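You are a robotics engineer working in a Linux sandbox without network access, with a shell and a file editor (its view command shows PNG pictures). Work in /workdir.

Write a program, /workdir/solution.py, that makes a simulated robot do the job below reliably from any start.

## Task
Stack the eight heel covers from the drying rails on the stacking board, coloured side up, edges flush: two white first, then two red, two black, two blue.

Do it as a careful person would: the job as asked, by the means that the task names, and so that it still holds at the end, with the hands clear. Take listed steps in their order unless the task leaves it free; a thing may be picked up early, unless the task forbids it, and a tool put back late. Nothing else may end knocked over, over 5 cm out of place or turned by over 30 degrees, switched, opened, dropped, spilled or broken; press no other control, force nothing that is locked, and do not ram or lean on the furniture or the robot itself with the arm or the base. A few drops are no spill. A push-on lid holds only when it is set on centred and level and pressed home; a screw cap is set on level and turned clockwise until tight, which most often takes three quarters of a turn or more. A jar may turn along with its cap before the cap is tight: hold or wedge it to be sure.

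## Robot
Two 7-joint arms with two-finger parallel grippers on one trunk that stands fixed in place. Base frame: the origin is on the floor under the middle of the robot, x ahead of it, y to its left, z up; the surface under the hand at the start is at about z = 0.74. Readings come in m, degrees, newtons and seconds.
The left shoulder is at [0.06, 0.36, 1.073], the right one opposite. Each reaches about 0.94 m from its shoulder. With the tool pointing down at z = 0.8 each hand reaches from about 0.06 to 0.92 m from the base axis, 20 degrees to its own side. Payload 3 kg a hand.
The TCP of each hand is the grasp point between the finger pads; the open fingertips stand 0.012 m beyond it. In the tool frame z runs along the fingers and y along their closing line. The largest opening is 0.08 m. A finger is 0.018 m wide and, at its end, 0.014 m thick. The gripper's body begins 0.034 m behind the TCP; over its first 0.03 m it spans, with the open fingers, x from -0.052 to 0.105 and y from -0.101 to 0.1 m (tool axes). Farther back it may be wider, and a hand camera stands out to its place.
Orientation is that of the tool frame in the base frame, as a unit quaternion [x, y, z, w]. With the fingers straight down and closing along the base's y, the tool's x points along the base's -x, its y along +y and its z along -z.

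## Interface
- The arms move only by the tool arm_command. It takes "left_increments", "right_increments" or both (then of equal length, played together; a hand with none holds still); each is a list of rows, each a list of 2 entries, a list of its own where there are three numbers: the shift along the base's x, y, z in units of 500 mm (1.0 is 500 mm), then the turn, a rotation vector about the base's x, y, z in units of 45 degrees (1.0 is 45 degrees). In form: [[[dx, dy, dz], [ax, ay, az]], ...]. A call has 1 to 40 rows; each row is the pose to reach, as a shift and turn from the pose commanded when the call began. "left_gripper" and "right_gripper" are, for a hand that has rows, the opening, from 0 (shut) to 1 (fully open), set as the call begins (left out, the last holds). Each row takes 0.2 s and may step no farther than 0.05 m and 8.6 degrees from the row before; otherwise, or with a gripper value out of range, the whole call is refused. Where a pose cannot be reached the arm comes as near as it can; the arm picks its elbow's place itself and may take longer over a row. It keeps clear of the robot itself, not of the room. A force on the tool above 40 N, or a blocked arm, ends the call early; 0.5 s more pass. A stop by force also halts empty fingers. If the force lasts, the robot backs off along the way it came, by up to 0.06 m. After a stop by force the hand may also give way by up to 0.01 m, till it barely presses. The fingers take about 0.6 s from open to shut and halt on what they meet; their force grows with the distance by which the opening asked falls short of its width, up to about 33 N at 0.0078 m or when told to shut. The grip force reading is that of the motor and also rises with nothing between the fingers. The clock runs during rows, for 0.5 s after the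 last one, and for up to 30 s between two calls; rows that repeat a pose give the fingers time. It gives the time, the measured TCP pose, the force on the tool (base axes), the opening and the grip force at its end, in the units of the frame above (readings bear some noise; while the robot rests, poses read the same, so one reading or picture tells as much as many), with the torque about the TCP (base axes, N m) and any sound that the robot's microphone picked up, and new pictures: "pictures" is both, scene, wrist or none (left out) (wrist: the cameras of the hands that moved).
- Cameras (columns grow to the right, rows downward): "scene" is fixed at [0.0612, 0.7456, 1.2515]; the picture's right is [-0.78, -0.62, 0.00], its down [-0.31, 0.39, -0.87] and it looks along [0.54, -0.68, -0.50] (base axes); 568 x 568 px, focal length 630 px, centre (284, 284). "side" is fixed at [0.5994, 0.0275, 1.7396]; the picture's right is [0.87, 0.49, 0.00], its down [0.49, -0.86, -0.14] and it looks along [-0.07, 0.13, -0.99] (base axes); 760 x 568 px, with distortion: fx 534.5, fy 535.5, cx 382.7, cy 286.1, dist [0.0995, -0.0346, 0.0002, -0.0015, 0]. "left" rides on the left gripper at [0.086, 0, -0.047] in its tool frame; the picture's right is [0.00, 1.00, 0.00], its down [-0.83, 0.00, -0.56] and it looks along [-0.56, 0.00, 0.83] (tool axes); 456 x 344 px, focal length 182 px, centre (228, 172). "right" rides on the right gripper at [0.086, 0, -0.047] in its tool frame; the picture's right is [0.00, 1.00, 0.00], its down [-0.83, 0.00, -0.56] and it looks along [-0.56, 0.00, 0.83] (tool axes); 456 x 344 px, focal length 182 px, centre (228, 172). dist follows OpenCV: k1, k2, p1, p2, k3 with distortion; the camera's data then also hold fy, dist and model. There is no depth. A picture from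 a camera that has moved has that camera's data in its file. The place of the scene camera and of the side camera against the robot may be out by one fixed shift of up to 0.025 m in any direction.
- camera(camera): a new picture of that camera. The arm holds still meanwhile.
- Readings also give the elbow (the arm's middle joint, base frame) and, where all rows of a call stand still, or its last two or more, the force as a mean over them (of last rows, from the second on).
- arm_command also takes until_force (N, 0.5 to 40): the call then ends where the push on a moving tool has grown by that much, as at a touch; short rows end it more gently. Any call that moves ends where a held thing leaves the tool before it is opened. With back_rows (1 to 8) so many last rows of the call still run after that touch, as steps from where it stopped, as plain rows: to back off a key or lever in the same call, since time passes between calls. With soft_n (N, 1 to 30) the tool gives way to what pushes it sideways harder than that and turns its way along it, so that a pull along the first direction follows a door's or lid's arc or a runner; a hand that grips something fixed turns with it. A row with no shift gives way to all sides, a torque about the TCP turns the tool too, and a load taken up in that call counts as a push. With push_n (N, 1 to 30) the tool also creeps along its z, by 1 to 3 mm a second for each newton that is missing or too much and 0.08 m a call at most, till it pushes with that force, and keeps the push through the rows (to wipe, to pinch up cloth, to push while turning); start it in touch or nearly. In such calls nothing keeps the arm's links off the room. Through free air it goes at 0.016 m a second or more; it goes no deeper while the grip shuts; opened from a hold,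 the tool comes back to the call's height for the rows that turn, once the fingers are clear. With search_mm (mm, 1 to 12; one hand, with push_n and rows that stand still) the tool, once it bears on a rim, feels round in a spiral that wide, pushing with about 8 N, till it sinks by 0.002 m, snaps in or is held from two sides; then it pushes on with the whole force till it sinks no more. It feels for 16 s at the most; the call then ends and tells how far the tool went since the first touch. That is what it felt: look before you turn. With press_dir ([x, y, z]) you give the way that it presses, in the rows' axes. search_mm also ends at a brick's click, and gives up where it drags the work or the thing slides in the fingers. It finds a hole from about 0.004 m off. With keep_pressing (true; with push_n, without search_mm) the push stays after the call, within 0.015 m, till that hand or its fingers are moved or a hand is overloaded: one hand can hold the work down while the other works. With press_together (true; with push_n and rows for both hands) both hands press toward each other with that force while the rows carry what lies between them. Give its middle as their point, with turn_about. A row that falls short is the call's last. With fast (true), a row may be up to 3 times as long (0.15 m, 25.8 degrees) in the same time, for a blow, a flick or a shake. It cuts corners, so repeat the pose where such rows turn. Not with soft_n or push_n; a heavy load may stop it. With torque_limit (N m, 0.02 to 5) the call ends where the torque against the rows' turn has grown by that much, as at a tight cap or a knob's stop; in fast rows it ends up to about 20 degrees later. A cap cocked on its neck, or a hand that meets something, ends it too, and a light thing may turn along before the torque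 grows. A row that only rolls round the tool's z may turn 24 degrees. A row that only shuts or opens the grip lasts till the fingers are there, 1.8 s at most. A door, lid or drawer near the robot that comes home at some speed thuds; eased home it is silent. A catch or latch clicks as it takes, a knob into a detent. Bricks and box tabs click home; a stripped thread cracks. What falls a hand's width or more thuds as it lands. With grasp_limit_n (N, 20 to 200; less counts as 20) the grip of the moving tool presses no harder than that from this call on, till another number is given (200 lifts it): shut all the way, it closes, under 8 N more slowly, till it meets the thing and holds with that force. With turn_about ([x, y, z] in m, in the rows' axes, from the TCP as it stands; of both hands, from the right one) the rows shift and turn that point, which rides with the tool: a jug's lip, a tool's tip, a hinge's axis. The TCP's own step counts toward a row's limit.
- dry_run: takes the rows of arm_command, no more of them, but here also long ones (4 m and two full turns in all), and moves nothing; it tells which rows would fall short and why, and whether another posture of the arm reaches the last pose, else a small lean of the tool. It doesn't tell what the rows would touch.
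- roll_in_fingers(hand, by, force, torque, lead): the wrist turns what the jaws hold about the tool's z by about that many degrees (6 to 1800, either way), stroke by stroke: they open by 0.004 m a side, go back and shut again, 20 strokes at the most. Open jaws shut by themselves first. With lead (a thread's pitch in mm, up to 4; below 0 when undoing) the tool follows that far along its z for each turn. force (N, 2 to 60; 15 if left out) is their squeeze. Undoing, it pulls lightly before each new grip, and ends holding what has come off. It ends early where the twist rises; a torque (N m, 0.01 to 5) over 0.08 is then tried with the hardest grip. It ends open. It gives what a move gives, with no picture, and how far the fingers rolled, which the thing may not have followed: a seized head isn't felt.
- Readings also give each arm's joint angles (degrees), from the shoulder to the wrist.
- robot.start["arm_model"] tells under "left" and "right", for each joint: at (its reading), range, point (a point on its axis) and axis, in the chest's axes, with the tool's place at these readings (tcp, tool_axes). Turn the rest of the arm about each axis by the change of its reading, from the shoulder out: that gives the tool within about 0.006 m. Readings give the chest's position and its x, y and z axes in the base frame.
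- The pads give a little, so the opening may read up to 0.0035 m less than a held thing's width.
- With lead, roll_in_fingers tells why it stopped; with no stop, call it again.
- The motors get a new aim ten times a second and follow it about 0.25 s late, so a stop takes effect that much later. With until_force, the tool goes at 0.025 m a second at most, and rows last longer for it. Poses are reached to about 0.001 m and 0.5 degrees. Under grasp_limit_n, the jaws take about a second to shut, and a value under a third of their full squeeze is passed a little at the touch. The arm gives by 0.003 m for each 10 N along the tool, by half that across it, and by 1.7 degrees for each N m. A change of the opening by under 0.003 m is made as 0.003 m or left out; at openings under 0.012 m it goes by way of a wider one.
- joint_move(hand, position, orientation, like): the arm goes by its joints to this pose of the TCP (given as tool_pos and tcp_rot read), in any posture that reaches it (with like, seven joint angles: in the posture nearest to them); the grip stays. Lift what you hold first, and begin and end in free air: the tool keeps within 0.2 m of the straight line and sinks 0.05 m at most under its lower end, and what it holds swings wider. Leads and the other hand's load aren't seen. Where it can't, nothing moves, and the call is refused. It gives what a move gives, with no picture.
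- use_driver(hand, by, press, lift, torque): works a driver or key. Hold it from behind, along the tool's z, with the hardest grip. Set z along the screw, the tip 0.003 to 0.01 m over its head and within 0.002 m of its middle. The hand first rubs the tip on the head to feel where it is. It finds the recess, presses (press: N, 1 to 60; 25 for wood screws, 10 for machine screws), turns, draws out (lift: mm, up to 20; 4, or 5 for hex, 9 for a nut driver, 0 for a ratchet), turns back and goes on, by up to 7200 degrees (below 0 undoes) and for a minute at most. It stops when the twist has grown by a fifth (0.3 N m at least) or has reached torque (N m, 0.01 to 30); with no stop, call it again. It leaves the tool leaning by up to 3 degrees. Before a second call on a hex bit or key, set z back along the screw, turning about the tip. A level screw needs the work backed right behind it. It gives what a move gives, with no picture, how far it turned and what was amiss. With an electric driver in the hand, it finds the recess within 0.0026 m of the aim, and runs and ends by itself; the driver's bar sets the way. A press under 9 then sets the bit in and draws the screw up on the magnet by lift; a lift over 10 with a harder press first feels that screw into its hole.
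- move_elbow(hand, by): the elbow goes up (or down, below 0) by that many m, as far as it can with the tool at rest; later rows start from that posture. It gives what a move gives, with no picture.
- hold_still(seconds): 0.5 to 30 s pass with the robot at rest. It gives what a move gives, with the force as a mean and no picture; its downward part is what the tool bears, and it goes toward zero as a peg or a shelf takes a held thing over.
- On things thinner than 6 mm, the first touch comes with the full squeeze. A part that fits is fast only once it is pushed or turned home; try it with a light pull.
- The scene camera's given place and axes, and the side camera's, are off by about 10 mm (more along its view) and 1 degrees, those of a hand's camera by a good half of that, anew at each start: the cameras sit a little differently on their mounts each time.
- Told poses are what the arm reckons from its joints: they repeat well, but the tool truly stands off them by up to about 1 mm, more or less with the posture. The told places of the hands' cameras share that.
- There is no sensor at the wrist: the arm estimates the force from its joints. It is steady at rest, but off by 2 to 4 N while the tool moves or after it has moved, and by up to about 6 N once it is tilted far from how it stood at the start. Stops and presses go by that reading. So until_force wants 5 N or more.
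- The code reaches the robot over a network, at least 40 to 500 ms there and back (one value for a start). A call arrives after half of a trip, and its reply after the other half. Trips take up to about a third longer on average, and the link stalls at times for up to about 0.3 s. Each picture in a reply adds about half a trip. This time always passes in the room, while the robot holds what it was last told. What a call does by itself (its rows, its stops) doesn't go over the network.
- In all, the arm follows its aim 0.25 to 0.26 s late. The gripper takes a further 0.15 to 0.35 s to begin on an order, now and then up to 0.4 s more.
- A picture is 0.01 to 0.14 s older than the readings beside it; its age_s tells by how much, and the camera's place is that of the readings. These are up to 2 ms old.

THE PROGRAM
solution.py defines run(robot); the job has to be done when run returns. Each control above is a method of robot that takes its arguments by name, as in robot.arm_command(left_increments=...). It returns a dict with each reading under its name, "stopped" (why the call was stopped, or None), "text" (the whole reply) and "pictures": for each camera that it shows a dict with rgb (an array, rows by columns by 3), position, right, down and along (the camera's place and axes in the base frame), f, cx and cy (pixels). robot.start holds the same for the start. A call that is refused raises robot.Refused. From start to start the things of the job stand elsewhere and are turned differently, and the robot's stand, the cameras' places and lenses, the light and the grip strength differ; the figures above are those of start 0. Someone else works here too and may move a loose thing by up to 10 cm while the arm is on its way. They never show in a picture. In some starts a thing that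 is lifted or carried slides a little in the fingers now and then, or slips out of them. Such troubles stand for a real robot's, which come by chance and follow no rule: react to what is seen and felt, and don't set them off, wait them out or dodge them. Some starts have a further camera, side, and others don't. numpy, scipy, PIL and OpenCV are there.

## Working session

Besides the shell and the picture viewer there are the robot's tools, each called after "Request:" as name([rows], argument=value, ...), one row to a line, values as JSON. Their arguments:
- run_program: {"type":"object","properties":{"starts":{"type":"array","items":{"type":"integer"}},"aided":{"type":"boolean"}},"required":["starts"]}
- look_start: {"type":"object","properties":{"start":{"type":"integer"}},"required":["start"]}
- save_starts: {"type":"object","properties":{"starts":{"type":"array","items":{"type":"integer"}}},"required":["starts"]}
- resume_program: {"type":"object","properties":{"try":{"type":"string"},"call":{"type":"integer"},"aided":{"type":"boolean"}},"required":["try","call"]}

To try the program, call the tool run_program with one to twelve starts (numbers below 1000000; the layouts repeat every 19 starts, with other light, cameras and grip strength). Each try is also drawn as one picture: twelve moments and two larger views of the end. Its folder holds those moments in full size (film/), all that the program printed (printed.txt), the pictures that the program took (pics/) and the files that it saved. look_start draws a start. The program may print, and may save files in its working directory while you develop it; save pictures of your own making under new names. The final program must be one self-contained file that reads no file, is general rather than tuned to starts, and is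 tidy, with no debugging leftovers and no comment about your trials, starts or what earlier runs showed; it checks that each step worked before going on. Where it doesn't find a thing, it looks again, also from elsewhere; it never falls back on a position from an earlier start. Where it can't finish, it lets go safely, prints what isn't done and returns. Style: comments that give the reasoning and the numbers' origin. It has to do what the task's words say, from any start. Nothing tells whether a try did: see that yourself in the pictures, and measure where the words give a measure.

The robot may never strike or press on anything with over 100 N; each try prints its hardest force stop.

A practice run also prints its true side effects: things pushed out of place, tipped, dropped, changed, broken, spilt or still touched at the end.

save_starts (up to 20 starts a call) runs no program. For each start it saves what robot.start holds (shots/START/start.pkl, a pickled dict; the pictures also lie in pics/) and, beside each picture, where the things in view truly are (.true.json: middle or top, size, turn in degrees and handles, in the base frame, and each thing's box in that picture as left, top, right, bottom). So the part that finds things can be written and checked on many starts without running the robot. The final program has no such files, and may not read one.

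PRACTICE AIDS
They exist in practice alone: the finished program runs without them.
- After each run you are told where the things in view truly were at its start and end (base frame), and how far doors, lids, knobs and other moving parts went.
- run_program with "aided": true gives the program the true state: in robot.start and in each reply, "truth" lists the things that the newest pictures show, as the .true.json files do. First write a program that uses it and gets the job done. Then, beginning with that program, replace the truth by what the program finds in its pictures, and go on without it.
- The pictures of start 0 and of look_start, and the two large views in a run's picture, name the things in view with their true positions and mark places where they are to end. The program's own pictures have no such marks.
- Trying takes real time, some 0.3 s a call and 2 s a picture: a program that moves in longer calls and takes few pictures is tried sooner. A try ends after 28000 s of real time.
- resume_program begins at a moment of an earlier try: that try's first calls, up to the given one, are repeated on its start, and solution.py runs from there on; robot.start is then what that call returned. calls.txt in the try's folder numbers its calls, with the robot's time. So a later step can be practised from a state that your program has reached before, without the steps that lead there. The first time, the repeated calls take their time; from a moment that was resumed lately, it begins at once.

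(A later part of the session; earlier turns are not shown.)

```bash
cd /workdir && sed -n 420,900p main.py
```

```text
            count = max(np.linalg.norm(place - start) / step,
                        (abs(yaw - start_yaw) + np.linalg.norm(lean)) / np.radians(8))
            count = max(1, int(np.ceil(count * np.pi / 2)))
            shares = np.r_[0.5 - 0.5 * np.cos(np.pi * np.arange(1, count + 1) / count), np.ones(rest)]
            for part in np.array_split(shares, int(np.ceil(len(shares) / 40))):
                yaws = start_yaw + part * (yaw - start_yaw)
                self.send([start + s * (place - start) for s in part],
                          [Rot.from_rotvec(lean * (1 - s)) * pointing_down(a) for s, a in zip(part, yaws)], **options)
                self.yaw = yaws[-1]
                if self.reply["stopped"]:
                    self.take_measured_pose()  # after a stop, the robot counts from where it is
                    return False
            if np.linalg.norm(self.measured - place) < 1.5 * MM and \
                    (self.measured_turn * self.turn.inv()).magnitude() < np.radians(1.2):
                return True
            self.take_measured_pose()
        return False

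    def settle(self, xy, z):
        """Reach a height more exactly than the arm does by itself, by aiming off by what it misses."""
        aim = z + 0.5 * MM
        for _ in range(6):
            self.move(xy, aim, step=0.004, rest=2)
            if abs(self.measured[2] - z) < 0.15 * MM:
                return
            aim -= 0.7 * (self.measured[2] - z)

    def set_gap(self, gap):
        self.send([self.place], [self.turn], gap)

    def rise(self, z=CARRY):
        if self.place[2] < z:
            self.move(self.place, z, step=0.012)

    def feel_height(self, pose, about):
        """The height of the surface under the fingertips, by touch."""
        self.move(pose, about + TIP + 0.008, self.yaw_along(pose))
        self.move(pose, about + TIP - 0.006, step=0.003, until_force=TOUCH)
        height = self.measured[2] - TIP
        self.rise()
        return height

    def look(self, xy, z, yaw=None, **options):
        """A picture from rest; the rows that stand still let the picture's age do no harm."""
        self.move(xy, z, yaw, rest=2, pictures="wrist", **options)
        if self.side not in self.reply["pictures"]:
            self.reply = self.robot.camera(camera=self.side)
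        return View(self.reply, self.side, self.mount)

    def look_at(self, pose, turn=0.0, **options):
        """The view from straight above. Picking and laying both go by it, so its errors cancel."""
        return self.look(pose, pose[Z] + EYE, self.yaw_along(pose, turn), **options)

    def park(self):
        """Up and out to its own side, clear of the racks and of the other hand's work."""
        self.rise()
        self.move([0.42, self.sign * 0.46], 0.97, 0.0)


# ---------------------------------------------------------------------------------------------
# The job

@dataclass(eq=False)
class Cover:
    colour: str
    pose: np.ndarray   # where it was last seen
    rest: np.ndarray   # where it can be put down: the last place where it lay across the rails


def across_rails(pose):
    return abs(pose[Z] - RAILS - LEATHER) < 0.004 and abs(np.sin(pose[YAW])) < 0.35


class Job:
    def __init__(self, robot):
        self.right, self.left = Hand(robot, "right"), Hand(robot, "left")
        self.active = None   # the one hand that is over the work
        self.loose = []      # the covers found that are not yet on the stack
        self.stacked = 0
        self.held = None
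        self.grip_yaw = 0.0  # the wrist's angle when the held cover was picked

    def do(self):
        self.right.park()
        self.left.park()
        for hand in (self.left, self.right):
            self.get_ready(hand)
            self.survey(hand, self.rack_views(hand)[:1], on_rails=True)
        while self.stacked < len(ORDER):
            for hand in (self.right, self.left):
                self.survey(hand, self.rack_views(hand))
            if ORDER[self.stacked] in self.missing() and ORDER[self.stacked] not in [c.colour for c in self.loose]:
                raise Trouble(f"no {ORDER[self.stacked]} cover is to be found")
            # Of two covers of a colour, the one that spares a change of hands goes first.
            self.stack(min((c for c in self.loose if c.colour == ORDER[self.stacked]),
                           key=lambda c: self.hand_for(c) is not self.active))

    def use(self, hand):
        if self.active not in (None, hand):
            self.active.park()
        self.active = hand

    def hand_for(self, cover):
        return self.left if cover.rest[Y] > self.left.target[Y] else self.right

    def missing(self):
        """The colours of the covers that are neither on the stack nor known to lie elsewhere."""
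        wanted = ORDER[self.stacked:]
        for cover in self.loose:
            wanted.remove(cover.colour)
        return wanted

    def layer(self, hand, count):
        """The pose of the top face of a stack of so many covers."""
        return flat_pose(*hand.target[:3], hand.target[Z] + count * LEATHER)

    @property
    def top_colour(self):
        return ORDER[self.stacked - 1] if self.stacked else "wood"

    # Finding the board and the covers

    def find_stack(self, hand):
        """Colour and rough pose of the stack or the bare outline: the contour with the board around it."""
        self.use(hand)
        hand.rise()
        known = [(h.target[:2], 0.92) for h in (hand, self.left) if h.target is not None][:1]
        for xy, z in known + [([x, y], 0.98) for y in (0.03, -0.10, 0.16) for x in (0.47, 0.57, 0.38)]:
            view = hand.look(xy, z, 0.0, gap=OPEN)
            for colour, pose in contours(view, [BOARD + self.stacked * LEATHER], STRAYED):
                if board_around(view, pose, 0.008):
                    return colour, pose
        raise Trouble("the stacking board is not to be seen")

    def get_ready(self, hand):
        """Feel the board's height, calibrate the hand's camera on the outline and take its pose."""
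        for _ in range(3):
            pose = flat_pose(*self.find_stack(hand)[1][:3], BOARD)
            first = hand.look(pose, 0.90, 0.0)
            rough = search(first, BOARD, pose[:2], (0.03, 0.03), 1)
            if not rough:
                continue
            pose = rough[0]
            pose[Z] = hand.feel_height(pose, BOARD)
            if abs(pose[Z] - BOARD) > 0.003:
                continue
            # Shifts and turns to both sides tell the camera's place from its tilt.
            views = [hand.look(pose[:2] + shift, BOARD + height, np.radians(yaw), gap=0.08)
                     for shift, height, yaw in (([0.01, 0.04], 0.055, 0), ([-0.02, 0.01], 0.065, 55),
                                                ([-0.02, -0.01], 0.065, -55), ([0.01, -0.04], 0.055, 0))]
            result = calibrate([first] + views, pose)
            if result:
                hand.mount, hand.target = result
                if self.aim(hand, "wood", hand.target):
                    return
        raise Trouble(f"the {hand.side} camera could not be calibrated")

    def aim(self, hand, colour, rough):
        """Take the stack's exact pose as this hand's target. Tells whether it was seen."""
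        for _ in range(3):
            guess = flat_pose(*rough[:3], hand.target[Z] + self.stacked * LEATHER)
            rough = best_fit(hand.look_at(guess, gap=OPEN), guess, colour, STACKED)
            if rough is None:
                return False
            if mismatch(rough, guess) < 0.005:
                hand.target[:3] = rough[:3]
                return True
        return False

    def aim_anew(self, hand):
        """Find the stack again after it has been moved."""
        for _ in range(3):
            if self.aim(hand, *self.find_stack(hand)):
                return
        raise Trouble("the stack is not to be made out")

    def rack_views(self, hand):
        """Where to look from for this hand's covers. A rack reaches to about 0.4 m beside the board."""
        x, y = hand.target[:2]
        return [[min(x + dx, 0.62), y + hand.sign * dy] for dy in (0.27, 0.10, 0.38) for dx in (-0.03, -0.14, 0.05)]

    def survey(self, hand, places, on_rails=False):
        """Look from high up, from one place after the other, for as long as covers are missing."""
        def is_new(cover):
            known = [c.pose for c in self.loose if c.colour == cover.colour] + [hand.target]
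            return cover.colour in self.missing() and all(mismatch(cover.pose, p) > NEAR for p in known)

        heights, spread = ([RAILS + LEATHER], LYING) if on_rails else ([RAILS + LEATHER, BOARD, BENCH], STRAYED)
        for xy in places:
            if not self.missing():
                return
            self.use(hand)
            hand.rise()
            for colour, pose in contours(hand.look(xy, 0.98, 0.0, gap=OPEN), heights, spread):
                cover = Cover(colour, pose, pose)
                # From so high up a shadow may pass for a cover, so what lies in an odd place gets a close look.
                if is_new(cover) and (on_rails or self.locate(hand, cover) and is_new(cover)):
                    self.loose.append(cover)

    def look_for(self, hand, cover):
        """Find a cover that is not where it was last seen."""
        others = [c for c in self.loose if c is not cover]
        self.loose = list(others)
        self.survey(hand, sorted(self.rack_views(hand), key=lambda xy: np.linalg.norm(xy - cover.pose[:2])))
        found = [c for c in self.loose if c not in others and c.colour == cover.colour]
        if found:
            cover.pose = found[0].pose
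            self.loose.remove(found[0])
        else:
            cover.pose = self.layer(hand, self.stacked + 1)
        self.loose.append(cover)

    def locate(self, hand, cover):
        """Bring the hand over a cover and take its exact pose. Tells whether it was there."""
        hand.rise()
        for _ in range(3):
            guess = cover.pose.copy()
            if across_rails(guess):
                guess[Z:] = hand.target[Z] + RAILS - BOARD + LEATHER, 0, 0, 1.5 * MM  # the tips droop a little
            view = hand.look_at(guess, gap=OPEN)
            pose = best_fit(view, guess, cover.colour, LYING if across_rails(guess) else STRAYED)
            if pose is None:
                return False
            cover.pose = pose
            if mismatch(pose, guess) < 0.009:
                if across_rails(pose):
                    cover.rest = pose
                return True
        return False

    # Handling one cover

    def stack(self, cover):
        """Get one cover onto the stack. After any mishap it is looked for and taken up afresh."""
        hand = self.hand_for(cover)
        self.use(hand)
        for _ in range(14):
            if mismatch(cover.pose, hand.target) < NEAR and self.make_flush(hand, cover):
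                self.loose.remove(cover)
                self.stacked += 1
                return
            if not self.locate(hand, cover):
                self.look_for(hand, cover)
                continue
            turn, direct = self.next_turn(hand, cover)
            if self.pick(hand, cover, turn):
                if direct:
                    self.lay(hand, cover, turn)
                else:
                    self.put_back(hand, turn)
        raise Trouble(f"a {cover.colour} cover could not be stacked")

    def next_turn(self, hand, cover):
        """By how much to turn a cover next, and whether it can then go straight onto the stack.

        Turned by more than a quarter turn, the leather twists in the fingers and cannot be laid exactly.
        So it is first hung on the rails the other way round and picked afresh, as is one that has strayed.
        """
        needed = wrap(hand.target[YAW] - cover.pose[YAW])
        if across_rails(cover.rest) and not across_rails(cover.pose):
            return wrap(2 * (cover.rest[YAW] - cover.pose[YAW])) / 2, False
        if abs(needed) <= np.pi / 2:
            return needed, True
        return (-hand.sign * np.pi if across_rails(cover.pose) else np.sign(needed) * np.pi / 2), False

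    def pick(self, hand, cover, turn):
        """Take a cover by the edges of its waist and lift it. Tells whether it is held."""
        pose = cover.pose
        # On the rails the fingertips go a little below its face; elsewhere they feel for what it lies on.
        depth = DEPTH if pose[Z] > RAILS - 0.003 else 0.010
        if not hand.move(pose, pose[Z] + TIP - depth, hand.yaw_along(pose, turn), step=0.012, rest=2,
                         until_force=TOUCH):
            if hand.measured[2] - TIP > pose[Z] + 0.004:
                return False
            hand.move(pose, hand.measured[2] + 0.3 * MM)
        hand.set_gap(GRIP)
        self.held, self.grip_yaw = cover, hand.yaw
        if not self.still_held(hand, hand.look(pose, CARRY, step=0.012)):
            self.put_back(hand, 0.0 if across_rails(pose) else turn)
        return self.held is not None

    def still_held(self, hand, view):
        """Whether the cover is in the fingers and has slid by no more than squaring the stack puts right.

        Neither the opening nor the grip force tells whether such soft leather is held.
        """
        cover = self.held
        yaw = cover.pose[YAW] + (hand.yaw - self.grip_yaw) * OVERTURN
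        guess = flat_pose(*view.tcp[:2], yaw, view.tcp[2] - TIP)  # arched, its edges are level with the fingertips
        pose, share = fit(view, guess, cover.colour, HELD, (14, 8, 4, 2.5))
        # The fingers and the picture's rim hide two fifths of the edge.
        return share > 0.36 and face_colour(view, pose) == cover.colour and mismatch(pose, guess) < 0.0035

    def put_back(self, hand, turn=0.0):
        """Lay the held cover on its resting place, turned by so much from how it was picked."""
        cover = self.held
        hand.rise()
        hand.move(cover.rest, CARRY, self.grip_yaw + turn / OVERTURN)
        hand.move(cover.rest, cover.rest[Z] + TIP + (-DEPTH if across_rails(cover.rest) else CLEAR),
                  step=0.012, rest=1)
        hand.set_gap(OPEN)
        self.held = None
        cover.pose = flat_pose(*cover.rest[:2], wrap(cover.pose[YAW] + turn), cover.rest[Z])

    def lay(self, hand, cover, turn):
        """Carry the held cover to the stack and lay it on top. If anything is amiss, it is put back."""
        top = self.layer(hand, self.stacked)
        # From beside the stack, where the held cover does not hide it, see that it has not been moved.
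        # That side is the one away from the wall, unless both are much the same.
        beside = turn2(top[YAW]) @ [0, 0.07]
        beside *= -np.sign(beside[0]) if abs(beside[0]) > 0.015 else hand.sign * np.sign(beside[1])
        view = hand.look(top[:2] + beside, CARRY, self.grip_yaw + turn / OVERTURN)
        pose, share = fit(view, top, self.top_colour, STACKED, (7, 4, 2.5, 2))
        if share < 0.5 or mismatch(pose, top) > 0.004:
            self.put_back(hand)
            self.aim_anew(hand)
        elif self.still_held(hand, hand.look(top, CARRY)) and self.lower(hand, top):
            hand.set_gap(OPEN)
            self.held = None
            cover.pose = self.layer(hand, self.stacked + 1)
        else:
            self.put_back(hand)

    def lower(self, hand, top):
        return hand.move(point_of(top, 0, SPRING), top[Z] + TIP + CLEAR, step=0.012, rest=2)

    def make_flush(self, hand, cover):
        """See that the cover lies on the stack and flush with it, and push it into line if not."""
        wanted = self.layer(hand, self.stacked + 1)
        under = wanted if cover.colour == self.top_colour else None
        for depth in (0.6 * MM, 0.85 * MM, 1.0 * MM, None):
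            hand.rise(ABOVE_RAILS)
            view = hand.look_at(wanted, gap=OPEN)
            if not board_around(view, wanted, 0.006):
                self.aim_anew(hand)
                self.look_for(hand, cover)
                return False
            pose = best_fit(view, wanted, cover.colour, STACKED, under)
            if pose is None:
                raise Trouble(f"a {cover.colour} cover is lost")
            cover.pose, off = pose, mismatch(pose, wanted)
            if not self.stacked and off < 1.5 * FLUSH:
                for each in (self.left, self.right):  # the others are to be flush with this one, not with the line
                    each.target[:3] += (pose - wanted)[:3]
                return True
            if off < FLUSH or off > NEAR or depth is None:
                return off < 1.5 * FLUSH
            self.shift_top(hand, pose, depth)

    def shift_top(self, hand, pose, depth):
        """Take the top cover alone, with the fingertips by depth below its face, and lay it in its place."""
        z, yaw = pose[Z] + TIP - depth, hand.yaw
        hand.move(pose, z + 0.008, yaw + wrap(pose[YAW] - hand.target[YAW]), step=0.015)
        hand.settle(pose, z)
        hand.set_gap(GRIP)
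        hand.rise(z + 0.006)
        hand.move(hand.target, z + 0.006, yaw, step=0.004)
        self.lower(hand, self.layer(hand, self.stacked))
        hand.set_gap(OPEN)

    def clear_hands(self):
        if self.held:
            self.put_back(self.active)
        if self.active:
            self.active.park()


def run(robot):
    job = Job(robot)
    try:
        job.do()
        print("All eight covers are stacked.")
    except (Trouble, robot.Refused) as why:
        print(f"Not done ({why}). Still to be stacked: {', '.join(ORDER[job.stacked:])}.")
    job.clear_hands()
```

```bash
cd /workdir && cat tail.py; echo ------; cat x1.py; echo -----; cat tr.py; echo ----; cat lg.py; ls runs; ls tries 2>/dev/null | tail
```

```text
# ======== development only ========
import pickle, traceback, time
class Logged:
    def __init__(s,r): s._r=r; s.log=[('start',{},r.start)]; s.start=r.start; s.Refused=r.Refused; s.notes=[]
    def __getattr__(s,n):
        f=getattr(s._r,n)
        def g(**k):
            o=f(**k); s.log.append((n,k,o))
            if o['stopped']: s.note('STOP',o['stopped'][:100])
            return o
        return g
    def note(s,*a): s.notes.append(f'[{len(s.log)-1}] '+' '.join(fmt(x) for x in a))
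    def save(s):
        pickle.dump(s.log,open('log.pkl','wb')); open('notes.txt','w').write('\n'.join(s.notes)+'\n')
def fmt(x):
    if isinstance(x,np.ndarray):
        if x.shape==(7,): x=x*[1e3,1e3,57.296,1e3,57.296,57.296,1e3]
        elif x.shape==(3,): x=x*[1e3,1e3,57.296]
        else: x=x*1e3
        return '('+' '.join('%.1f'%v for v in x.ravel())+')'
    if isinstance(x,(tuple,list)): return '['+' '.join(fmt(v) for v in x)+']'
    if isinstance(x,float): return '%.2f'%x
    if isinstance(x,Hand): return x.side
    if isinstance(x,Cover): return x.colour+fmt(x.pose)
    if isinstance(x,View) or callable(x): return ''
    return str(x)
def rel(p,ref):
    d=p-ref; d[:2]=turn2(-ref[YAW])@d[:2]; d[2]=wrap(d[2]); return d
def tpose(t):
    k=np.array(t['own_corners']); v=k[2]-k[1]+k[3]-k[0]; yaw=np.arctan2(v[1],v[0])
    c=(k[:,:2].sum(0)+np.array(t['centre'][:2]))/5+turn2(yaw)@[0,0.0100]
    return flat_pose(c[0],c[1],yaw,t['centre'][2])
R=None
def spy(owner,name,how='ret'):
    f=getattr(owner,name) if owner else globals()[name]
    def g(*a,**k):
        if how=='pre': R.note('>',name,*a[1:3])
        o=f(*a,**k)
        if how=='ret': R.note(name,'->',o)
        elif how=='fit' and traceback.extract_stack()[-2].name not in('contours','<listcomp>','calibrate'):
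            R.note('   fit',traceback.extract_stack()[-2].name,a[2],rel(o[0],a[1]),o[1],'mm %.1f'%(1e3*mismatch(o[0],a[1])))
        return o
    if owner: setattr(owner,name,g)
    else: globals()[name]=g
for n in ('stack','aim_anew','look_for','put_back','shift_top'): spy(Job,n,'pre')
for n in ('find_stack','aim','locate','pick','still_held','make_flush'): spy(Job,n)
spy(None,'fit','fit'); spy(None,'contours'); spy(None,'calibrate')
real_run=run
def run(robot):
    global R
    R=Logged(robot)
    try: real_run(R)
    finally:
        R.note('clock',float(R.log[-1][2]['clock'])); R.save()
------
# experiment: injected laying errors, truth after each stage, height by touch
def layers(job,hand,tag):
    o=R.log[-1][2]
    if not o['pictures']: o=R.camera(camera=hand.side)
    T=[t for t in o.get('truth',[]) if t['name']=='heel cover' and np.linalg.norm(np.array(t['centre'][:2])-hand.target[:2])<0.04]
    T.sort(key=lambda t:t['centre'][2]+np.mean(np.array(t['own_corners'])[:,2]))
    R.note('  TRUE',tag,' '.join(fmt(rel(tpose(t),hand.target)[:3]) for t in T[-3:]),[t['centre'][:2] for t in o.get('truth',[]) if t['name']=='stacking board'].__repr__())
ERR=[(5,0,-3),(5,0,0),(-4,0,3),(0,0,4),(0,4,0),(-6,2,-3),(8,0,-5),(-4,0,3)]
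def lower(self,hand,top):
    e=ERR[self.stacked]; ERR[self.stacked]=(0,0,0); R.note('  inject',str(e))
    return hand.move(point_of(top,e[0]*MM,e[1]*MM+SPRING),top[Z]+TIP+CLEAR,hand.yaw+np.radians(e[2]),step=0.012,rest=2)
Job.lower=lower
_sq=Job.shift_top
def square(self,hand,pose,d):
    layers(self,hand,'before'); _sq(self,hand,pose,d)
Job.shift_top=square
_mf=Job.make_flush
def mf(self,hand,cover):
    ok=_mf(self,hand,cover); layers(self,hand,'final')
    return ok
Job.make_flush=mf
-----
import sys
from main import *
from lg import load, side_of
exec('def tpose'+open('tail.py').read().split('def tpose')[1].split('R=None')[0])
def trace(run,a,b):
    L=load(run)
    for i in range(a,min(b,len(L))):
        n,k,o=L[i]; s=side_of(n,k)
        if n=="camera": continue
        e=(Rot.from_quat(o[s+'_tcp_rot'])*Rot.from_quat([0,1,0,0]).inv()).as_euler('zyx',degrees=True)
        p=np.array(o[s+'_tool_pos']); T=''
        if o.get('pictures') and 'truth' in o:
            for t in sorted(o['truth'],key=lambda t:t['centre'][2]):
                if t['name']=='heel cover' and np.linalg.norm(np.array(t['centre'][:2])-p[:2])<0.04:
                    q=tpose(t); T+=' c(%.1f %.1f %.1f z%d)'%(q[0]*1e3,q[1]*1e3,np.degrees(q[2]),round(q[3]*1e3))
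                if t['name']=='stacking board': T+=' B(%d %d)'%tuple(np.round(np.array(t['centre'][:2])*1e3))
        print(i,s[0],len(k.get(s+'_increments',[])),'%.1f %.1f %.1f'%tuple(p*1e3),'%.1f %.1f %.1f'%tuple(e),'g%.1f'%(o[s+'_finger_gap']*1e3),o[s+'_grip_force'],o[s+'_ft_force'],(o['stopped'] or '')[:20],T)
if __name__=='__main__': trace(sys.argv[1],int(sys.argv[2]),int(sys.argv[3]))
----
import pickle,sys,numpy as np
from scipy.spatial.transform import Rotation as Rot
from PIL import Image,ImageDraw
def load(run): return pickle.load(open(f'runs/{run}/log.pkl','rb'))
def side_of(n,k): return 'left' if ('left_increments' in k or k.get('camera')=='left') else 'right'
def show(run,ids,cols=4,sc=1.0,crop=None,out='v.png'):
    L=load(run); ims=[]
    for i in ids:
        n,k,o=L[i]; s=side_of(n,k)
        if s not in o['pictures']: continue
        im=Image.fromarray(o['pictures'][s]['rgb'])
        if crop: im=im.crop(crop)
        im=im.resize((int(im.width*sc),int(im.height*sc)),Image.LANCZOS); ImageDraw.Draw(im).text((3,3),f'{i} {s}',fill=(255,255,0)); ims.append(im)
    w,h=ims[0].size; M=Image.new('RGB',(w*cols,h*((len(ims)+cols-1)//cols)))
    for i,im in enumerate(ims): M.paste(im,((i%cols)*w,(i//cols)*h))
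    M.save(out)
def calls(run,a,b):
    L=load(run)
    for i in range(a,min(b,len(L))):
        n,k,o=L[i]; s=side_of(n,k); e=(Rot.from_quat(o[s+'_tcp_rot'])*Rot.from_quat([0,1,0,0]).inv()).as_euler('zyx',degrees=True)
        print(i,o['clock'],s,len(k.get(s+'_increments',[])),np.round(np.array(o[s+'_tool_pos'])*1e3,1),np.round(e,1),o[s+'_finger_gap'],o[s+'_joint angles'][6],o[s+'_ft_force'],(o['stopped'] or '')[:90])
002_start4
003_start0
004_start0
004_start7
005_start0
006_start0
007_start16
007_start3
008_start3
009_start19
009_start22
010_start22
011_start22
012_start41
```

```bash
cd /workdir && cat main.py tail.py > solution.py && python -c "import solution" && nproc && df -h /workdir | tail -1
```

```text
2
/dev/vda        252G  2.0G   80G   3% /
```

Request:
run_program(starts=[101,102,103,104,105,106], aided=true)

```text
start 101: the program ran to its end; ended at 417 s after 167 calls; force stops 0; side effects: none; picture: runs/013_start101/film.png
truly, at the start (base frame, m): heel cover middle [0.645, 0.395, 0.77], its own corners [[0.614, 0.417, 0.771], [0.588, 0.372, 0.77], [0.702, 0.372, 0.77], [0.676, 0.417, 0.771]], 100% lying open; heel cover middle [0.645, -0.057, 0.77], its own corners [[0.614, -0.035, 0.771], [0.588, -0.08, 0.77], [0.702, -0.08, 0.77], [0.676, -0.035, 0.771]], 100% lying open; heel cover middle [0.645, 0.473, 0.77], its own corners [[0.614, 0.495, 0.771], [0.588, 0.45, 0.77], [0.702, 0.45, 0.77], [0.676, 0.495, 0.771]], 100% lying open; heel cover middle [0.645, -0.213, 0.77], its own corners [[0.614, -0.191, 0.771], [0.588, -0.236, 0.77], [0.702, -0.236, 0.77], [0.676, -0.191, 0.771]], 100% lying open; heel cover middle [0.645, 0.239, 0.77], its own corners [[0.614, 0.261, 0.771], [0.588, 0.216, 0.77], [0.702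, 0.216, 0.77], [0.676, 0.261, 0.771]], 100% lying open; heel cover middle [0.645, -0.135, 0.77], its own corners [[0.614, -0.113, 0.771], [0.588, -0.158, 0.77], [0.702, -0.158, 0.77], [0.676, -0.113, 0.771]], 100% lying open; heel cover middle [0.645, 0.317, 0.77], its own corners [[0.614, 0.339, 0.771], [0.588, 0.294, 0.77], [0.702, 0.294, 0.77], [0.676, 0.339, 0.771]], 100% lying open; heel cover middle [0.645, -0.291, 0.77], its own corners [[0.614, -0.269, 0.771], [0.588, -0.314, 0.77], [0.702, -0.314, 0.77], [0.676, -0.269, 0.771]], 100% lying open; stacking board middle [0.674, 0.062, 0.747], turned 78.0 degrees
truly, at the end (base frame, m): heel cover middle [0.645, 0.395, 0.77], its own corners [[0.614, 0.417, 0.771], [0.588, 0.372, 0.77], [0.702, 0.372, 0.77], [0.676, 0.417, 0.771]], 100% lying open; heel cover middle [0.641, -0.04, 0.77], its own corners [[0.673, -0.061, 0.771], [0.698, -0.015, 0.77], [0.583, -0.019, 0.769], [0.611, -0.063, 0.771]], 100% lying open; heel cover middle [0.645, 0.473, 0.77], its own corners [[0.614, 0.495, 0.771], [0.588, 0.45, 0.77], [0.702, 0.45, 0.77], [0.676, 0.495, 0.771]], 100% lying open; heel cover middle [0.645, -0.213, 0.77], its own corners [[0.614, -0.191, 0.771], [0.588, -0.236, 0.77], [0.702, -0.236, 0.77], [0.676, -0.191, 0.771]], 100% lying open; heel cover middle [0.645, 0.239, 0.77], its own corners [[0.614, 0.261, 0.771], [0.588, 0.216, 0.77], [0.702, 0.216, 0.77], [0.676, 0.261, 0.771]], 100% lying open; heel cover middle [0.645, -0.135, 0.77], its own corners [[0.614, -0.113, 0.771], [0.588, -0.158, 0.77], [0.702, -0.158, 0.77], [0.676, -0.113, 0.771]], 100% lying open; heel cover middle [0.645, 0.317, 0.77], its own corners [[0.614, 0.339, 0.771], [0.588, 0.294, 0.77], [0.702, 0.294, 0.77], [0.676, 0.339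, 0.771]], 100% lying open; heel cover middle [0.645, -0.291, 0.77], its own corners [[0.614, -0.269, 0.771], [0.588, -0.314, 0.77], [0.702, -0.314, 0.77], [0.676, -0.269, 0.771]], 100% lying open; stacking board middle [0.675, 0.062, 0.747], turned 78.0 degrees; silver trim plate middle [0.465, 0.84, 0.744], turned -112.0 degrees
Not done (a white cover could not be stacked). Still to be stacked: white, white, red, red, black, black, blue, blue.

start 102: the program ran to its end; ended at 746 s after 280 calls; force stops 0; side effects: none; picture: runs/013_start102/film.png
truly, at the start (base frame, m): heel cover middle [0.695, 0.295, 0.77], its own corners [[0.664, 0.317, 0.771], [0.638, 0.272, 0.77], [0.752, 0.272, 0.77], [0.726, 0.317, 0.771]], 100% lying open; heel cover middle [0.695, -0.157, 0.77], its own corners [[0.664, -0.135, 0.771], [0.638, -0.18, 0.77], [0.752, -0.18, 0.77], [0.726, -0.135, 0.771]], 100% lying open; heel cover middle [0.695, 0.373, 0.77], its own corners [[0.664, 0.395, 0.771], [0.638, 0.35, 0.77], [0.752, 0.35, 0.77], [0.726, 0.395, 0.771]], 100% lying open; heel cover middle [0.695, -0.313, 0.77], its own corners [[0.664, -0.291, 0.771], [0.638, -0.336, 0.77], [0.752, -0.336, 0.77], [0.726, -0.291, 0.771]], 100% lying open; heel cover middle [0.695, 0.139, 0.77], its own corners [[0.664, 0.161, 0.771], [0.638, 0.116, 0.77], [0.752, 0.116, 0.77], [0.726, 0.161, 0.771]], 100% lying open; heel cover middle [0.695, -0.235, 0.77], its own corners [[0.664, -0.213, 0.771], [0.638, -0.258, 0.77], [0.752, -0.258, 0.77], [0.726, -0.213, 0.771]], 100% lying open; heel cover middle [0.695, 0.217, 0.77], its own corners [[0.664, 0.239, 0.771], [0.638, 0.194, 0.77], [0.752, 0.194, 0.77], [0.726, 0.239, 0.771]], 100% lying open; heel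 cover middle [0.695, -0.391, 0.77], its own corners [[0.664, -0.369, 0.771], [0.638, -0.414, 0.77], [0.752, -0.414, 0.77], [0.726, -0.369, 0.771]], 100% lying open; stacking board middle [0.69, -0.041, 0.747], turned 88.0 degrees
truly, at the end (base frame, m): heel cover middle [0.69, 0.167, 0.771], its own corners [[0.727, 0.16, 0.771], [0.731, 0.213, 0.773], [0.628, 0.161, 0.77], [0.672, 0.132, 0.772]], 100% lying open; heel cover middle [0.686, 0.164, 0.77], its own corners [[0.724, 0.159, 0.771], [0.726, 0.211, 0.772], [0.625, 0.159, 0.769], [0.669, 0.13, 0.771]], 100% lying open; heel cover middle [0.692, 0.168, 0.773], its own corners [[0.73, 0.161, 0.772], [0.734, 0.213, 0.774], [0.631, 0.164, 0.771], [0.674, 0.134, 0.773]], 100% lying open; heel cover middle [0.696, 0.169, 0.774], its own corners [[0.734, 0.163, 0.773], [0.738, 0.215, 0.775], [0.635, 0.165, 0.773], [0.678, 0.135, 0.773]], 100% lying open; heel cover middle [0.7, 0.159, 0.775], its own corners [[0.736, 0.148, 0.775], [0.746, 0.199, 0.776], [0.638, 0.161, 0.775], [0.678, 0.127, 0.776]], 100% lying open; heel cover middle [0.696, 0.157, 0.774], its own corners [[0.731, 0.144, 0.774], [0.744, 0.195, 0.775], [0.634, 0.164, 0.774], [0.672, 0.127, 0.775]], 100% lying open; heel cover middle [0.695, 0.216, 0.77], its own corners [[0.664, 0.239, 0.771], [0.638, 0.193, 0.77], [0.753, 0.193, 0.77], [0.726, 0.238, 0.771]], 100% lying open; heel cover middle [0.695, -0.391, 0.77], its own corners [[0.664, -0.369, 0.771], [0.638, -0.414, 0.77], [0.752, -0.414, 0.77], [0.726, -0.369, 0.771]], 100% lying open; stacking board middle [0.69, -0.041, 0.747], turned 88.0 degrees; silver trim plate middle [0.515, 0.74, 0.744], turned -112.0 degrees
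Not done (a black cover could not be stacked). Still to be stacked: black, blue, blue.

start 103: the program ran to its end; ended at 516 s after 220 calls; force stops 0; side effects: none; picture: runs/013_start103/film.png
truly, at the start (base frame, m): heel cover middle [0.545, 0.294, 0.77], its own corners [[0.514, 0.317, 0.771], [0.488, 0.271, 0.77], [0.602, 0.271, 0.77], [0.576, 0.317, 0.771]], 100% lying open; heel cover middle [0.545, -0.158, 0.77], its own corners [[0.514, -0.135, 0.771], [0.488, -0.181, 0.77], [0.602, -0.181, 0.77], [0.576, -0.135, 0.771]], 100% lying open; heel cover middle [0.545, 0.372, 0.77], its own corners [[0.514, 0.395, 0.771], [0.488, 0.349, 0.77], [0.602, 0.349, 0.77], [0.576, 0.395, 0.771]], 100% lying open; heel cover middle [0.545, -0.314, 0.77], its own corners [[0.514, -0.291, 0.771], [0.488, -0.337, 0.77], [0.602, -0.337, 0.77], [0.576, -0.291, 0.771]], 100% lying open; heel cover middle [0.545, 0.138, 0.77], its own corners [[0.514, 0.161, 0.771], [0.488, 0.115, 0.77], [0.602, 0.115, 0.77], [0.576, 0.161, 0.771]], 100% lying open; heel cover middle [0.545, -0.236, 0.77], its own corners [[0.514, -0.213, 0.771], [0.488, -0.259, 0.77], [0.602, -0.259, 0.77], [0.576, -0.213, 0.771]], 100% lying open; heel cover middle [0.545, 0.216, 0.77], its own corners [[0.514, 0.239, 0.771], [0.488, 0.193, 0.77], [0.602, 0.193, 0.77], [0.576, 0.239, 0.771]], 100% lying open; heel cover middle [0.545, -0.392, 0.77], its own corners [[0.514, -0.369, 0.771], [0.488, -0.415, 0.77], [0.602, -0.415, 0.77], [0.576, -0.369, 0.771]], 100% lying open; stacking board middle [0.429, -0.007, 0.747], turned -38.0 degrees; silver trim plate middle [0.365, 0.74, 0.744], turned -112.0 degrees
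truly, at the end (base frame, m): heel cover middle [0.429, -0.007, 0.756], its own corners [[0.392, -0.017, 0.756], [0.412, -0.066, 0.757], [0.483, 0.024, 0.757], [0.431, 0.031, 0.756]], 100% lying open; heel cover middle [0.43, -0.008, 0.755], its own corners [[0.394, -0.018, 0.755], [0.413, -0.067, 0.756], [0.484, 0.023, 0.756], [0.432, 0.031, 0.756]], 100% lying open; heel cover middle [0.429, -0.007, 0.758], its own corners [[0.392, -0.017, 0.757], [0.411, -0.066, 0.757], [0.483, 0.023, 0.758], [0.431, 0.031, 0.757]], 100% lying open; heel cover middle [0.429, -0.006, 0.759], its own corners [[0.392, -0.017, 0.758], [0.411, -0.065, 0.759], [0.483, 0.024, 0.759], [0.431, 0.032, 0.758]], 100% lying open; heel cover middle [0.429, -0.007, 0.761], its own corners [[0.392, -0.017, 0.76], [0.411, -0.066, 0.761], [0.482, 0.024, 0.761], [0.43, 0.031, 0.761]], 100% lying open; heel cover middle [0.429, -0.007, 0.76], its own corners [[0.392, -0.017, 0.759], [0.411, -0.066, 0.759], [0.482, 0.023, 0.76], [0.43, 0.031, 0.759]], 100% lying open; heel cover middle [0.429, -0.007, 0.762], its own corners [[0.392, -0.018, 0.762], [0.412, -0.067, 0.762], [0.483, 0.024, 0.762], [0.431, 0.031, 0.762]], 100% lying open; heel cover middle [0.429, -0.007, 0.763], its own corners [[0.392, -0.017, 0.763], [0.411, -0.066, 0.763], [0.483, 0.024, 0.763], [0.431, 0.032, 0.763]], 100% lying open; stacking board middle [0.429, -0.007, 0.747], turned -38.0 degrees
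All eight covers are stacked.

start 104: the program ran to its end; ended at 346 s after 161 calls; force stops 0; side effects: none; picture: runs/013_start104/film.png
truly, at the start (base frame, m): heel cover middle [0.495, 0.295, 0.77], its own corners [[0.464, 0.317, 0.771], [0.438, 0.271, 0.77], [0.552, 0.272, 0.77], [0.526, 0.317, 0.771]], 100% lying open; heel cover middle [0.495, -0.157, 0.77], its own corners [[0.464, -0.135, 0.771], [0.438, -0.181, 0.77], [0.552, -0.18, 0.77], [0.526, -0.135, 0.771]], 100% lying open; heel cover middle [0.495, 0.373, 0.77], its own corners [[0.464, 0.395, 0.771], [0.438, 0.349, 0.77], [0.552, 0.35, 0.77], [0.526, 0.395, 0.771]], 100% lying open; heel cover middle [0.495, -0.313, 0.77], its own corners [[0.464, -0.291, 0.771], [0.438, -0.337, 0.77], [0.552, -0.336, 0.77], [0.526, -0.291, 0.771]], 100% lying open; heel cover middle [0.495, 0.139, 0.77], its own corners [[0.464, 0.161, 0.771], [0.438, 0.115, 0.77], [0.552, 0.116, 0.77], [0.526, 0.161, 0.771]], 100% lying open; heel cover middle [0.495, -0.235, 0.77], its own corners [[0.464, -0.213, 0.771], [0.438, -0.259, 0.77], [0.552, -0.258, 0.77], [0.526, -0.213, 0.771]], 100% lying open; heel cover middle [0.495, 0.217, 0.77], its own corners [[0.464, 0.239, 0.771], [0.438, 0.193, 0.77], [0.552, 0.194, 0.77], [0.526, 0.239, 0.771]], 100% lying open; heel cover middle [0.495, -0.391, 0.77], its own corners [[0.464, -0.369, 0.771], [0.438, -0.415, 0.77], [0.552, -0.414, 0.77], [0.526, -0.369, 0.771]], 100% lying open; stacking board middle [0.541, -0.028, 0.747], turned 96.0 degrees
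truly, at the end (base frame, m): heel cover middle [0.494, 0.301, 0.77], its own corners [[0.463, 0.324, 0.771], [0.437, 0.279, 0.769], [0.551, 0.278, 0.77], [0.525, 0.323, 0.771]], 100% lying open; heel cover middle [0.541, -0.026, 0.756], its own corners [[0.574, -0.045, 0.756], [0.595, 0.004, 0.756], [0.482, -0.009, 0.756], [0.513, -0.052, 0.756]], 100% lying open; heel cover middle [0.495, 0.373, 0.77], its own corners [[0.464, 0.395, 0.771], [0.438, 0.349, 0.77], [0.552, 0.35, 0.77], [0.526, 0.395, 0.771]], 100% lying open; heel cover middle [0.495, -0.313, 0.77], its own corners [[0.464, -0.291, 0.771], [0.438, -0.337, 0.77], [0.552, -0.336, 0.77], [0.526, -0.291, 0.771]], 100% lying open; heel cover middle [0.495, 0.139, 0.77], its own corners [[0.464, 0.161, 0.771], [0.438, 0.115, 0.77], [0.552, 0.116, 0.77], [0.526, 0.161, 0.771]], 100% lying open; heel cover middle [0.495, -0.235, 0.77], its own corners [[0.464, -0.213, 0.771], [0.438, -0.259, 0.77], [0.552, -0.258, 0.77], [0.526, -0.213, 0.771]], 100% lying open; heel cover middle [0.495, 0.217, 0.77], its own corners [[0.464, 0.239, 0.771], [0.438, 0.193, 0.77], [0.552, 0.194, 0.77], [0.526, 0.239, 0.771]], 100% lying open; heel cover middle [0.495, -0.391, 0.77], its own corners [[0.464, -0.369, 0.771], [0.438, -0.415, 0.77], [0.552, -0.414, 0.77], [0.526, -0.369, 0.771]], 100% lying open; stacking board middle [0.541, -0.028, 0.747], turned 96.0 degrees
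Not done (a white cover could not be stacked). Still to be stacked: white, red, red, black, black, blue, blue.

start 105: the program ran to its end; ended at 539 s after 183 calls; force stops 0; side effects: none; picture: runs/013_start105/film.png
truly, at the start (base frame, m): heel cover middle [0.645, 0.345, 0.77], its own corners [[0.614, 0.367, 0.771], [0.588, 0.322, 0.77], [0.702, 0.322, 0.77], [0.676, 0.367, 0.771]], 100% lying open; heel cover middle [0.645, -0.107, 0.77], its own corners [[0.614, -0.085, 0.771], [0.588, -0.13, 0.77], [0.702, -0.13, 0.77], [0.676, -0.085, 0.771]], 100% lying open; heel cover middle [0.645, 0.423, 0.77], its own corners [[0.614, 0.445, 0.771], [0.588, 0.4, 0.77], [0.702, 0.4, 0.77], [0.676, 0.445, 0.771]], 100% lying open; heel cover middle [0.645, -0.263, 0.77], its own corners [[0.614, -0.241, 0.771], [0.588, -0.286, 0.77], [0.702, -0.286, 0.77], [0.676, -0.241, 0.771]], 100% lying open; heel cover middle [0.645, 0.189, 0.77], its own corners [[0.614, 0.211, 0.771], [0.588, 0.166, 0.77], [0.702, 0.166, 0.77], [0.676, 0.211, 0.771]], 100% lying open; heel cover middle [0.645, -0.185, 0.77], its own corners [[0.614, -0.163, 0.771], [0.588, -0.208, 0.77], [0.702, -0.208, 0.77], [0.676, -0.163, 0.771]], 100% lying open; heel cover middle [0.645, 0.267, 0.77], its own corners [[0.614, 0.289, 0.771], [0.588, 0.244, 0.77], [0.702, 0.244, 0.77], [0.676, 0.289, 0.771]], 100% lying open; heel cover middle [0.645, -0.341, 0.77], its own corners [[0.614, -0.319, 0.771], [0.588, -0.364, 0.77], [0.702, -0.364, 0.77], [0.676, -0.319, 0.771]], 100% lying open; stacking board middle [0.579, 0.055, 0.747], turned 41.0 degrees; silver trim plate middle [0.465, 0.79, 0.744], turned -112.0 degrees
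truly, at the end (base frame, m): heel cover middle [0.58, 0.057, 0.757], its own corners [[0.583, 0.019, 0.757], [0.635, 0.029, 0.756], [0.559, 0.116, 0.757], [0.542, 0.066, 0.756]], 100% lying open; heel cover middle [0.58, 0.056, 0.756], its own corners [[0.583, 0.018, 0.756], [0.635, 0.028, 0.756], [0.559, 0.114, 0.756], [0.543, 0.065, 0.756]], 100% lying open; heel cover middle [0.58, 0.057, 0.758], its own corners [[0.584, 0.019, 0.758], [0.635, 0.029, 0.757], [0.56, 0.115, 0.758], [0.543, 0.066, 0.757]], 100% lying open; heel cover middle [0.579, 0.056, 0.759], its own corners [[0.583, 0.017, 0.759], [0.634, 0.028, 0.758], [0.559, 0.114, 0.759], [0.542, 0.064, 0.758]], 100% lying open; heel cover middle [0.58, 0.057, 0.761], its own corners [[0.583, 0.019, 0.761], [0.635, 0.029, 0.761], [0.56, 0.115, 0.761], [0.543, 0.065, 0.761]], 100% lying open; heel cover middle [0.579, 0.055, 0.76], its own corners [[0.583, 0.017, 0.76], [0.634, 0.028, 0.759], [0.559, 0.114, 0.76], [0.542, 0.064, 0.759]], 100% lying open; heel cover middle [0.58, 0.057, 0.762], its own corners [[0.584, 0.019, 0.762], [0.635, 0.028, 0.762], [0.561, 0.115, 0.762], [0.543, 0.066, 0.762]], 100% lying open; heel cover middle [0.58, 0.056, 0.763], its own corners [[0.583, 0.018, 0.763], [0.635, 0.028, 0.763], [0.559, 0.114, 0.763], [0.542, 0.064, 0.763]], 100% lying open; stacking board middle [0.579, 0.055, 0.747], turned 41.0 degrees
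All eight covers are stacked.

start 106: the program ran to its end; ended at 326 s after 130 calls; force stops 0; side effects: none; picture: runs/013_start106/film.png
truly, at the start (base frame, m): heel cover middle [0.495, 0.295, 0.77], its own corners [[0.464, 0.317, 0.771], [0.438, 0.271, 0.77], [0.552, 0.272, 0.77], [0.526, 0.317, 0.771]], 100% lying open; heel cover middle [0.495, -0.157, 0.77], its own corners [[0.464, -0.135, 0.771], [0.438, -0.181, 0.77], [0.552, -0.18, 0.77], [0.526, -0.135, 0.771]], 100% lying open; heel cover middle [0.495, 0.373, 0.77], its own corners [[0.464, 0.395, 0.771], [0.438, 0.349, 0.77], [0.552, 0.35, 0.77], [0.526, 0.395, 0.771]], 100% lying open; heel cover middle [0.495, -0.313, 0.77], its own corners [[0.464, -0.291, 0.771], [0.438, -0.337, 0.77], [0.552, -0.336, 0.77], [0.526, -0.291, 0.771]], 100% lying open; heel cover middle [0.495, 0.139, 0.77], its own corners [[0.464, 0.161, 0.771], [0.438, 0.115, 0.77], [0.552, 0.116, 0.77], [0.526, 0.161, 0.771]], 100% lying open; heel cover middle [0.495, -0.235, 0.77], its own corners [[0.464, -0.213, 0.771], [0.438, -0.259, 0.77], [0.552, -0.258, 0.77], [0.526, -0.213, 0.771]], 100% lying open; heel cover middle [0.495, 0.217, 0.77], its own corners [[0.464, 0.239, 0.771], [0.438, 0.193, 0.77], [0.552, 0.194, 0.77], [0.526, 0.239, 0.771]], 100% lying open; heel cover middle [0.495, -0.391, 0.77], its own corners [[0.464, -0.369, 0.771], [0.438, -0.415, 0.77], [0.552, -0.414, 0.77], [0.526, -0.369, 0.771]], 100% lying open; stacking board middle [0.454, -0.022, 0.747], turned -86.0 degrees
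truly, at the end (base frame, m): heel cover middle [0.454, -0.026, 0.757], its own corners [[0.422, -0.006, 0.756], [0.399, -0.053, 0.756], [0.513, -0.045, 0.756], [0.484, -0.001, 0.757]], 100% lying open; heel cover middle [0.454, -0.027, 0.756], its own corners [[0.422, -0.007, 0.756], [0.398, -0.054, 0.756], [0.513, -0.046, 0.756], [0.484, -0.003, 0.756]], 100% lying open; heel cover middle [0.454, -0.027, 0.758], its own corners [[0.422, -0.007, 0.758], [0.399, -0.054, 0.757], [0.513, -0.045, 0.757], [0.483, -0.002, 0.758]], 100% lying open; heel cover middle [0.454, -0.027, 0.759], its own corners [[0.422, -0.007, 0.759], [0.399, -0.054, 0.758], [0.513, -0.047, 0.758], [0.484, -0.003, 0.759]], 100% lying open; heel cover middle [0.454, -0.026, 0.761], its own corners [[0.421, -0.006, 0.761], [0.399, -0.054, 0.761], [0.513, -0.045, 0.76], [0.483, -0.002, 0.761]], 100% lying open; heel cover middle [0.454, -0.028, 0.76], its own corners [[0.421, -0.008, 0.76], [0.398, -0.055, 0.759], [0.513, -0.047, 0.759], [0.483, -0.004, 0.76]], 100% lying open; heel cover middle [0.455, -0.027, 0.762], its own corners [[0.422, -0.007, 0.762], [0.399, -0.055, 0.762], [0.514, -0.046, 0.762], [0.484, -0.003, 0.762]], 100% lying open; heel cover middle [0.454, -0.028, 0.763], its own corners [[0.422, -0.007, 0.763], [0.398, -0.055, 0.763], [0.512, -0.047, 0.763], [0.483, -0.004, 0.763]], 100% lying open; stacking board middle [0.454, -0.022, 0.747], turned -86.0 degrees; silver trim plate middle [0.315, 0.74, 0.744], turned -112.0 degrees; white block heel middle [0.249, 0.81, 0.762], turned -98.0 degrees
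All eight covers are stacked.
```

```bash
cd /workdir && ls runs | tail -7 && cut -c1-200 runs/013_start101/notes.txt | head -70
```

```text
012_start41
013_start101
013_start102
013_start103
013_start104
013_start105
013_start106
[3] contours -> [[wood (670.0 55.8 169.4 753.2 0.2 1.1 -0.3)] [black (645.8 253.6 0.8 760.5 0.6 -0.9 2.3)] [white (650.9 -48.8 1.4 760.9 0.4 -0.1 2.1)] [black (655.3 -131.5 2.1 755.4 1.2 -3.9 0.4)]]
[3] find_stack -> [wood (670.0 55.8 169.4 753.2 0.2 1.1 -0.3)]
[6] STOP stopped in row 6 (left hand): the force on the tool changed by as much as was asked; the commanded p
[11] calibrate -> [(0.6 3.3 -2.7 -2.2 1.4 11.9) (673.5 55.8 168.6 756.0 0.0 0.0 0.0)]
[12]    fit tried wood (0.0 0.2 0.0 0.0 -0.0 -0.0 -0.0) 1.00 mm 0.2
[12] aim -> True
[14] contours -> [[white (644.3 405.3 0.3 771.5 0.1 0.1 0.7)] [blue (644.7 327.3 0.3 770.9 -0.1 0.1 0.6)] [red (644.0 483.3 0.3 771.2 0.1 0.0 0.5)] [black (645.2 249.0 0.2 769.7 -0.3 -0.0 1.0)]]
[16] contours -> [[white (641.9 -43.7 0.5 762.8 -0.8 0.7 1.0)] [wood (668.5 59.6 169.1 748.2 0.1 -0.4 0.0)] [black (638.0 254.6 -0.1 763.9 0.3 1.1 1.3)] [black (641.7 -125.5 3.2 757.0 1.7 -1.8 0.7)]]
[16] find_stack -> [wood (668.5 59.6 169.1 748.2 0.1 -0.4 0.0)]
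[19] STOP stopped in row 7 (right hand): the force on the tool changed by as much as was asked; the commanded 
[24] calibrate -> [(-1.0 5.4 -3.8 -8.7 -13.5 2.9) (673.0 55.6 168.6 755.2 0.0 0.0 0.0)]
[25]    fit tried wood (0.3 -0.1 0.0 0.0 -0.0 -0.0 -0.0) 1.00 mm 0.3
[25] aim -> True
[27] contours -> [[white (644.4 -46.5 0.2 771.0 0.2 0.2 0.8)] [red (644.9 -202.7 0.3 770.7 -0.2 0.0 0.9)] [blue (645.4 -281.1 0.1 770.3 -0.4 0.0 1.3)] [black (644.4 -124.6 0.3 770.5 0.1 0.2 0.9)]]
[27] > stack white(644.4 -46.5 0.2 771.0 0.2 0.2 0.8)
[28]    fit tried white (0.0 -0.5 0.1 -0.0 0.2 -0.3 0.0) 0.98 mm 0.6
[28] locate -> True
[31]    fit still_held white (0.6 0.9 0.2 -0.8 -0.2 -7.3 2.4) 0.52 mm 1.2
[31] still_held -> True
[31] pick -> True
[31] > put_back right 3.14
[36]    fit tried white (1.1 3.4 1.7 0.5 -0.2 0.1 0.3) 1.00 mm 5.7
[36] locate -> True
[39]    fit still_held white (-0.1 0.3 -0.0 -0.4 -1.4 -7.1 2.7) 0.50 mm 0.4
[39] still_held -> True
[39] pick -> True
[40]    fit lay wood (-0.2 -0.3 0.0 0.0 -0.0 0.0 -0.0) 0.92 mm 0.4
[41]    fit still_held white (-0.4 0.4 -0.1 -0.5 -2.3 -7.2 2.8) 0.50 mm 0.7
[41] still_held -> False
[41] > put_back right
[46]    fit tried white (0.5 -0.9 0.2 0.4 -0.3 -0.0 0.0) 1.00 mm 1.3
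[46] locate -> True
[49]    fit still_held white (-0.6 0.9 0.3 0.1 -1.2 -5.9 2.6) 0.50 mm 1.3
[49] still_held -> True
[49] pick -> True
[50]    fit lay wood (-0.2 -0.2 -0.0 0.0 -0.0 0.0 -0.0) 0.91 mm 0.3
[51]    fit still_held white (-0.3 0.9 0.1 -0.2 -1.9 -6.8 2.5) 0.49 mm 1.0
[51] still_held -> False
[51] > put_back right
[56]    fit tried white (0.3 0.0 0.4 0.4 -0.4 -0.1 -0.0) 1.00 mm 0.8
[56] locate -> True
[59]    fit still_held white (0.1 0.4 0.2 0.0 -0.7 -5.4 2.4) 0.51 mm 0.6
[59] still_held -> True
[59] pick -> True
[60]    fit lay wood (-0.3 0.1 0.0 0.0 -0.0 0.0 -0.0) 0.93 mm 0.3
[61]    fit still_held white (-0.1 0.9 -0.1 -0.4 -1.5 -6.7 2.8) 0.50 mm 1.0
[61] still_held -> False
[61] > put_back right
[66]    fit tried white (0.6 0.1 0.3 0.2 -0.4 -0.2 -0.0) 1.00 mm 0.9
[66] locate -> True
[69]    fit still_held white (-0.8 0.7 0.2 -0.0 -1.3 -6.0 3.0) 0.51 mm 1.2
[69] still_held -> True
[69] pick -> True
[70]    fit lay wood (-0.3 -0.1 0.0 0.0 -0.0 0.0 -0.0) 0.94 mm 0.4
[71]    fit still_held white (-0.8 0.9 0.1 0.3 -1.7 -6.1 2.8) 0.50 mm 1.3
[71] still_held -> False
[71] > put_back right
[76]    fit tried white (0.5 -0.2 0.3 -0.0 -0.4 -0.1 -0.1) 1.00 mm 0.9
[76] locate -> True
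[79]    fit still_held white (-1.1 0.7 0.7 1.1 -0.6 -4.9 3.2) 0.52 mm 1.9
[79] still_held -> True
[79] pick -> True
[80]    fit lay wood (-0.0 -0.1 0.0 0.0 -0.0 0.0 -0.0) 0.96 mm 0.1
[81]    fit still_held white (-1.1 1.3 0.4 0.6 -1.2 -5.5 3.2) 0.50 mm 2.0
[81] still_held -> False
[81] > put_back right
[86]    fit tried white (0.1 -0.1 0.0 0.3 -0.5 -0.0 0.0) 1.00 mm 0.1
[86] locate -> True
[89]    fit still_held white (-0.1 0.9 0.0 0.9 -0.6 -4.6 3.5) 0.51 mm 0.9
[89] still_held -> True
```

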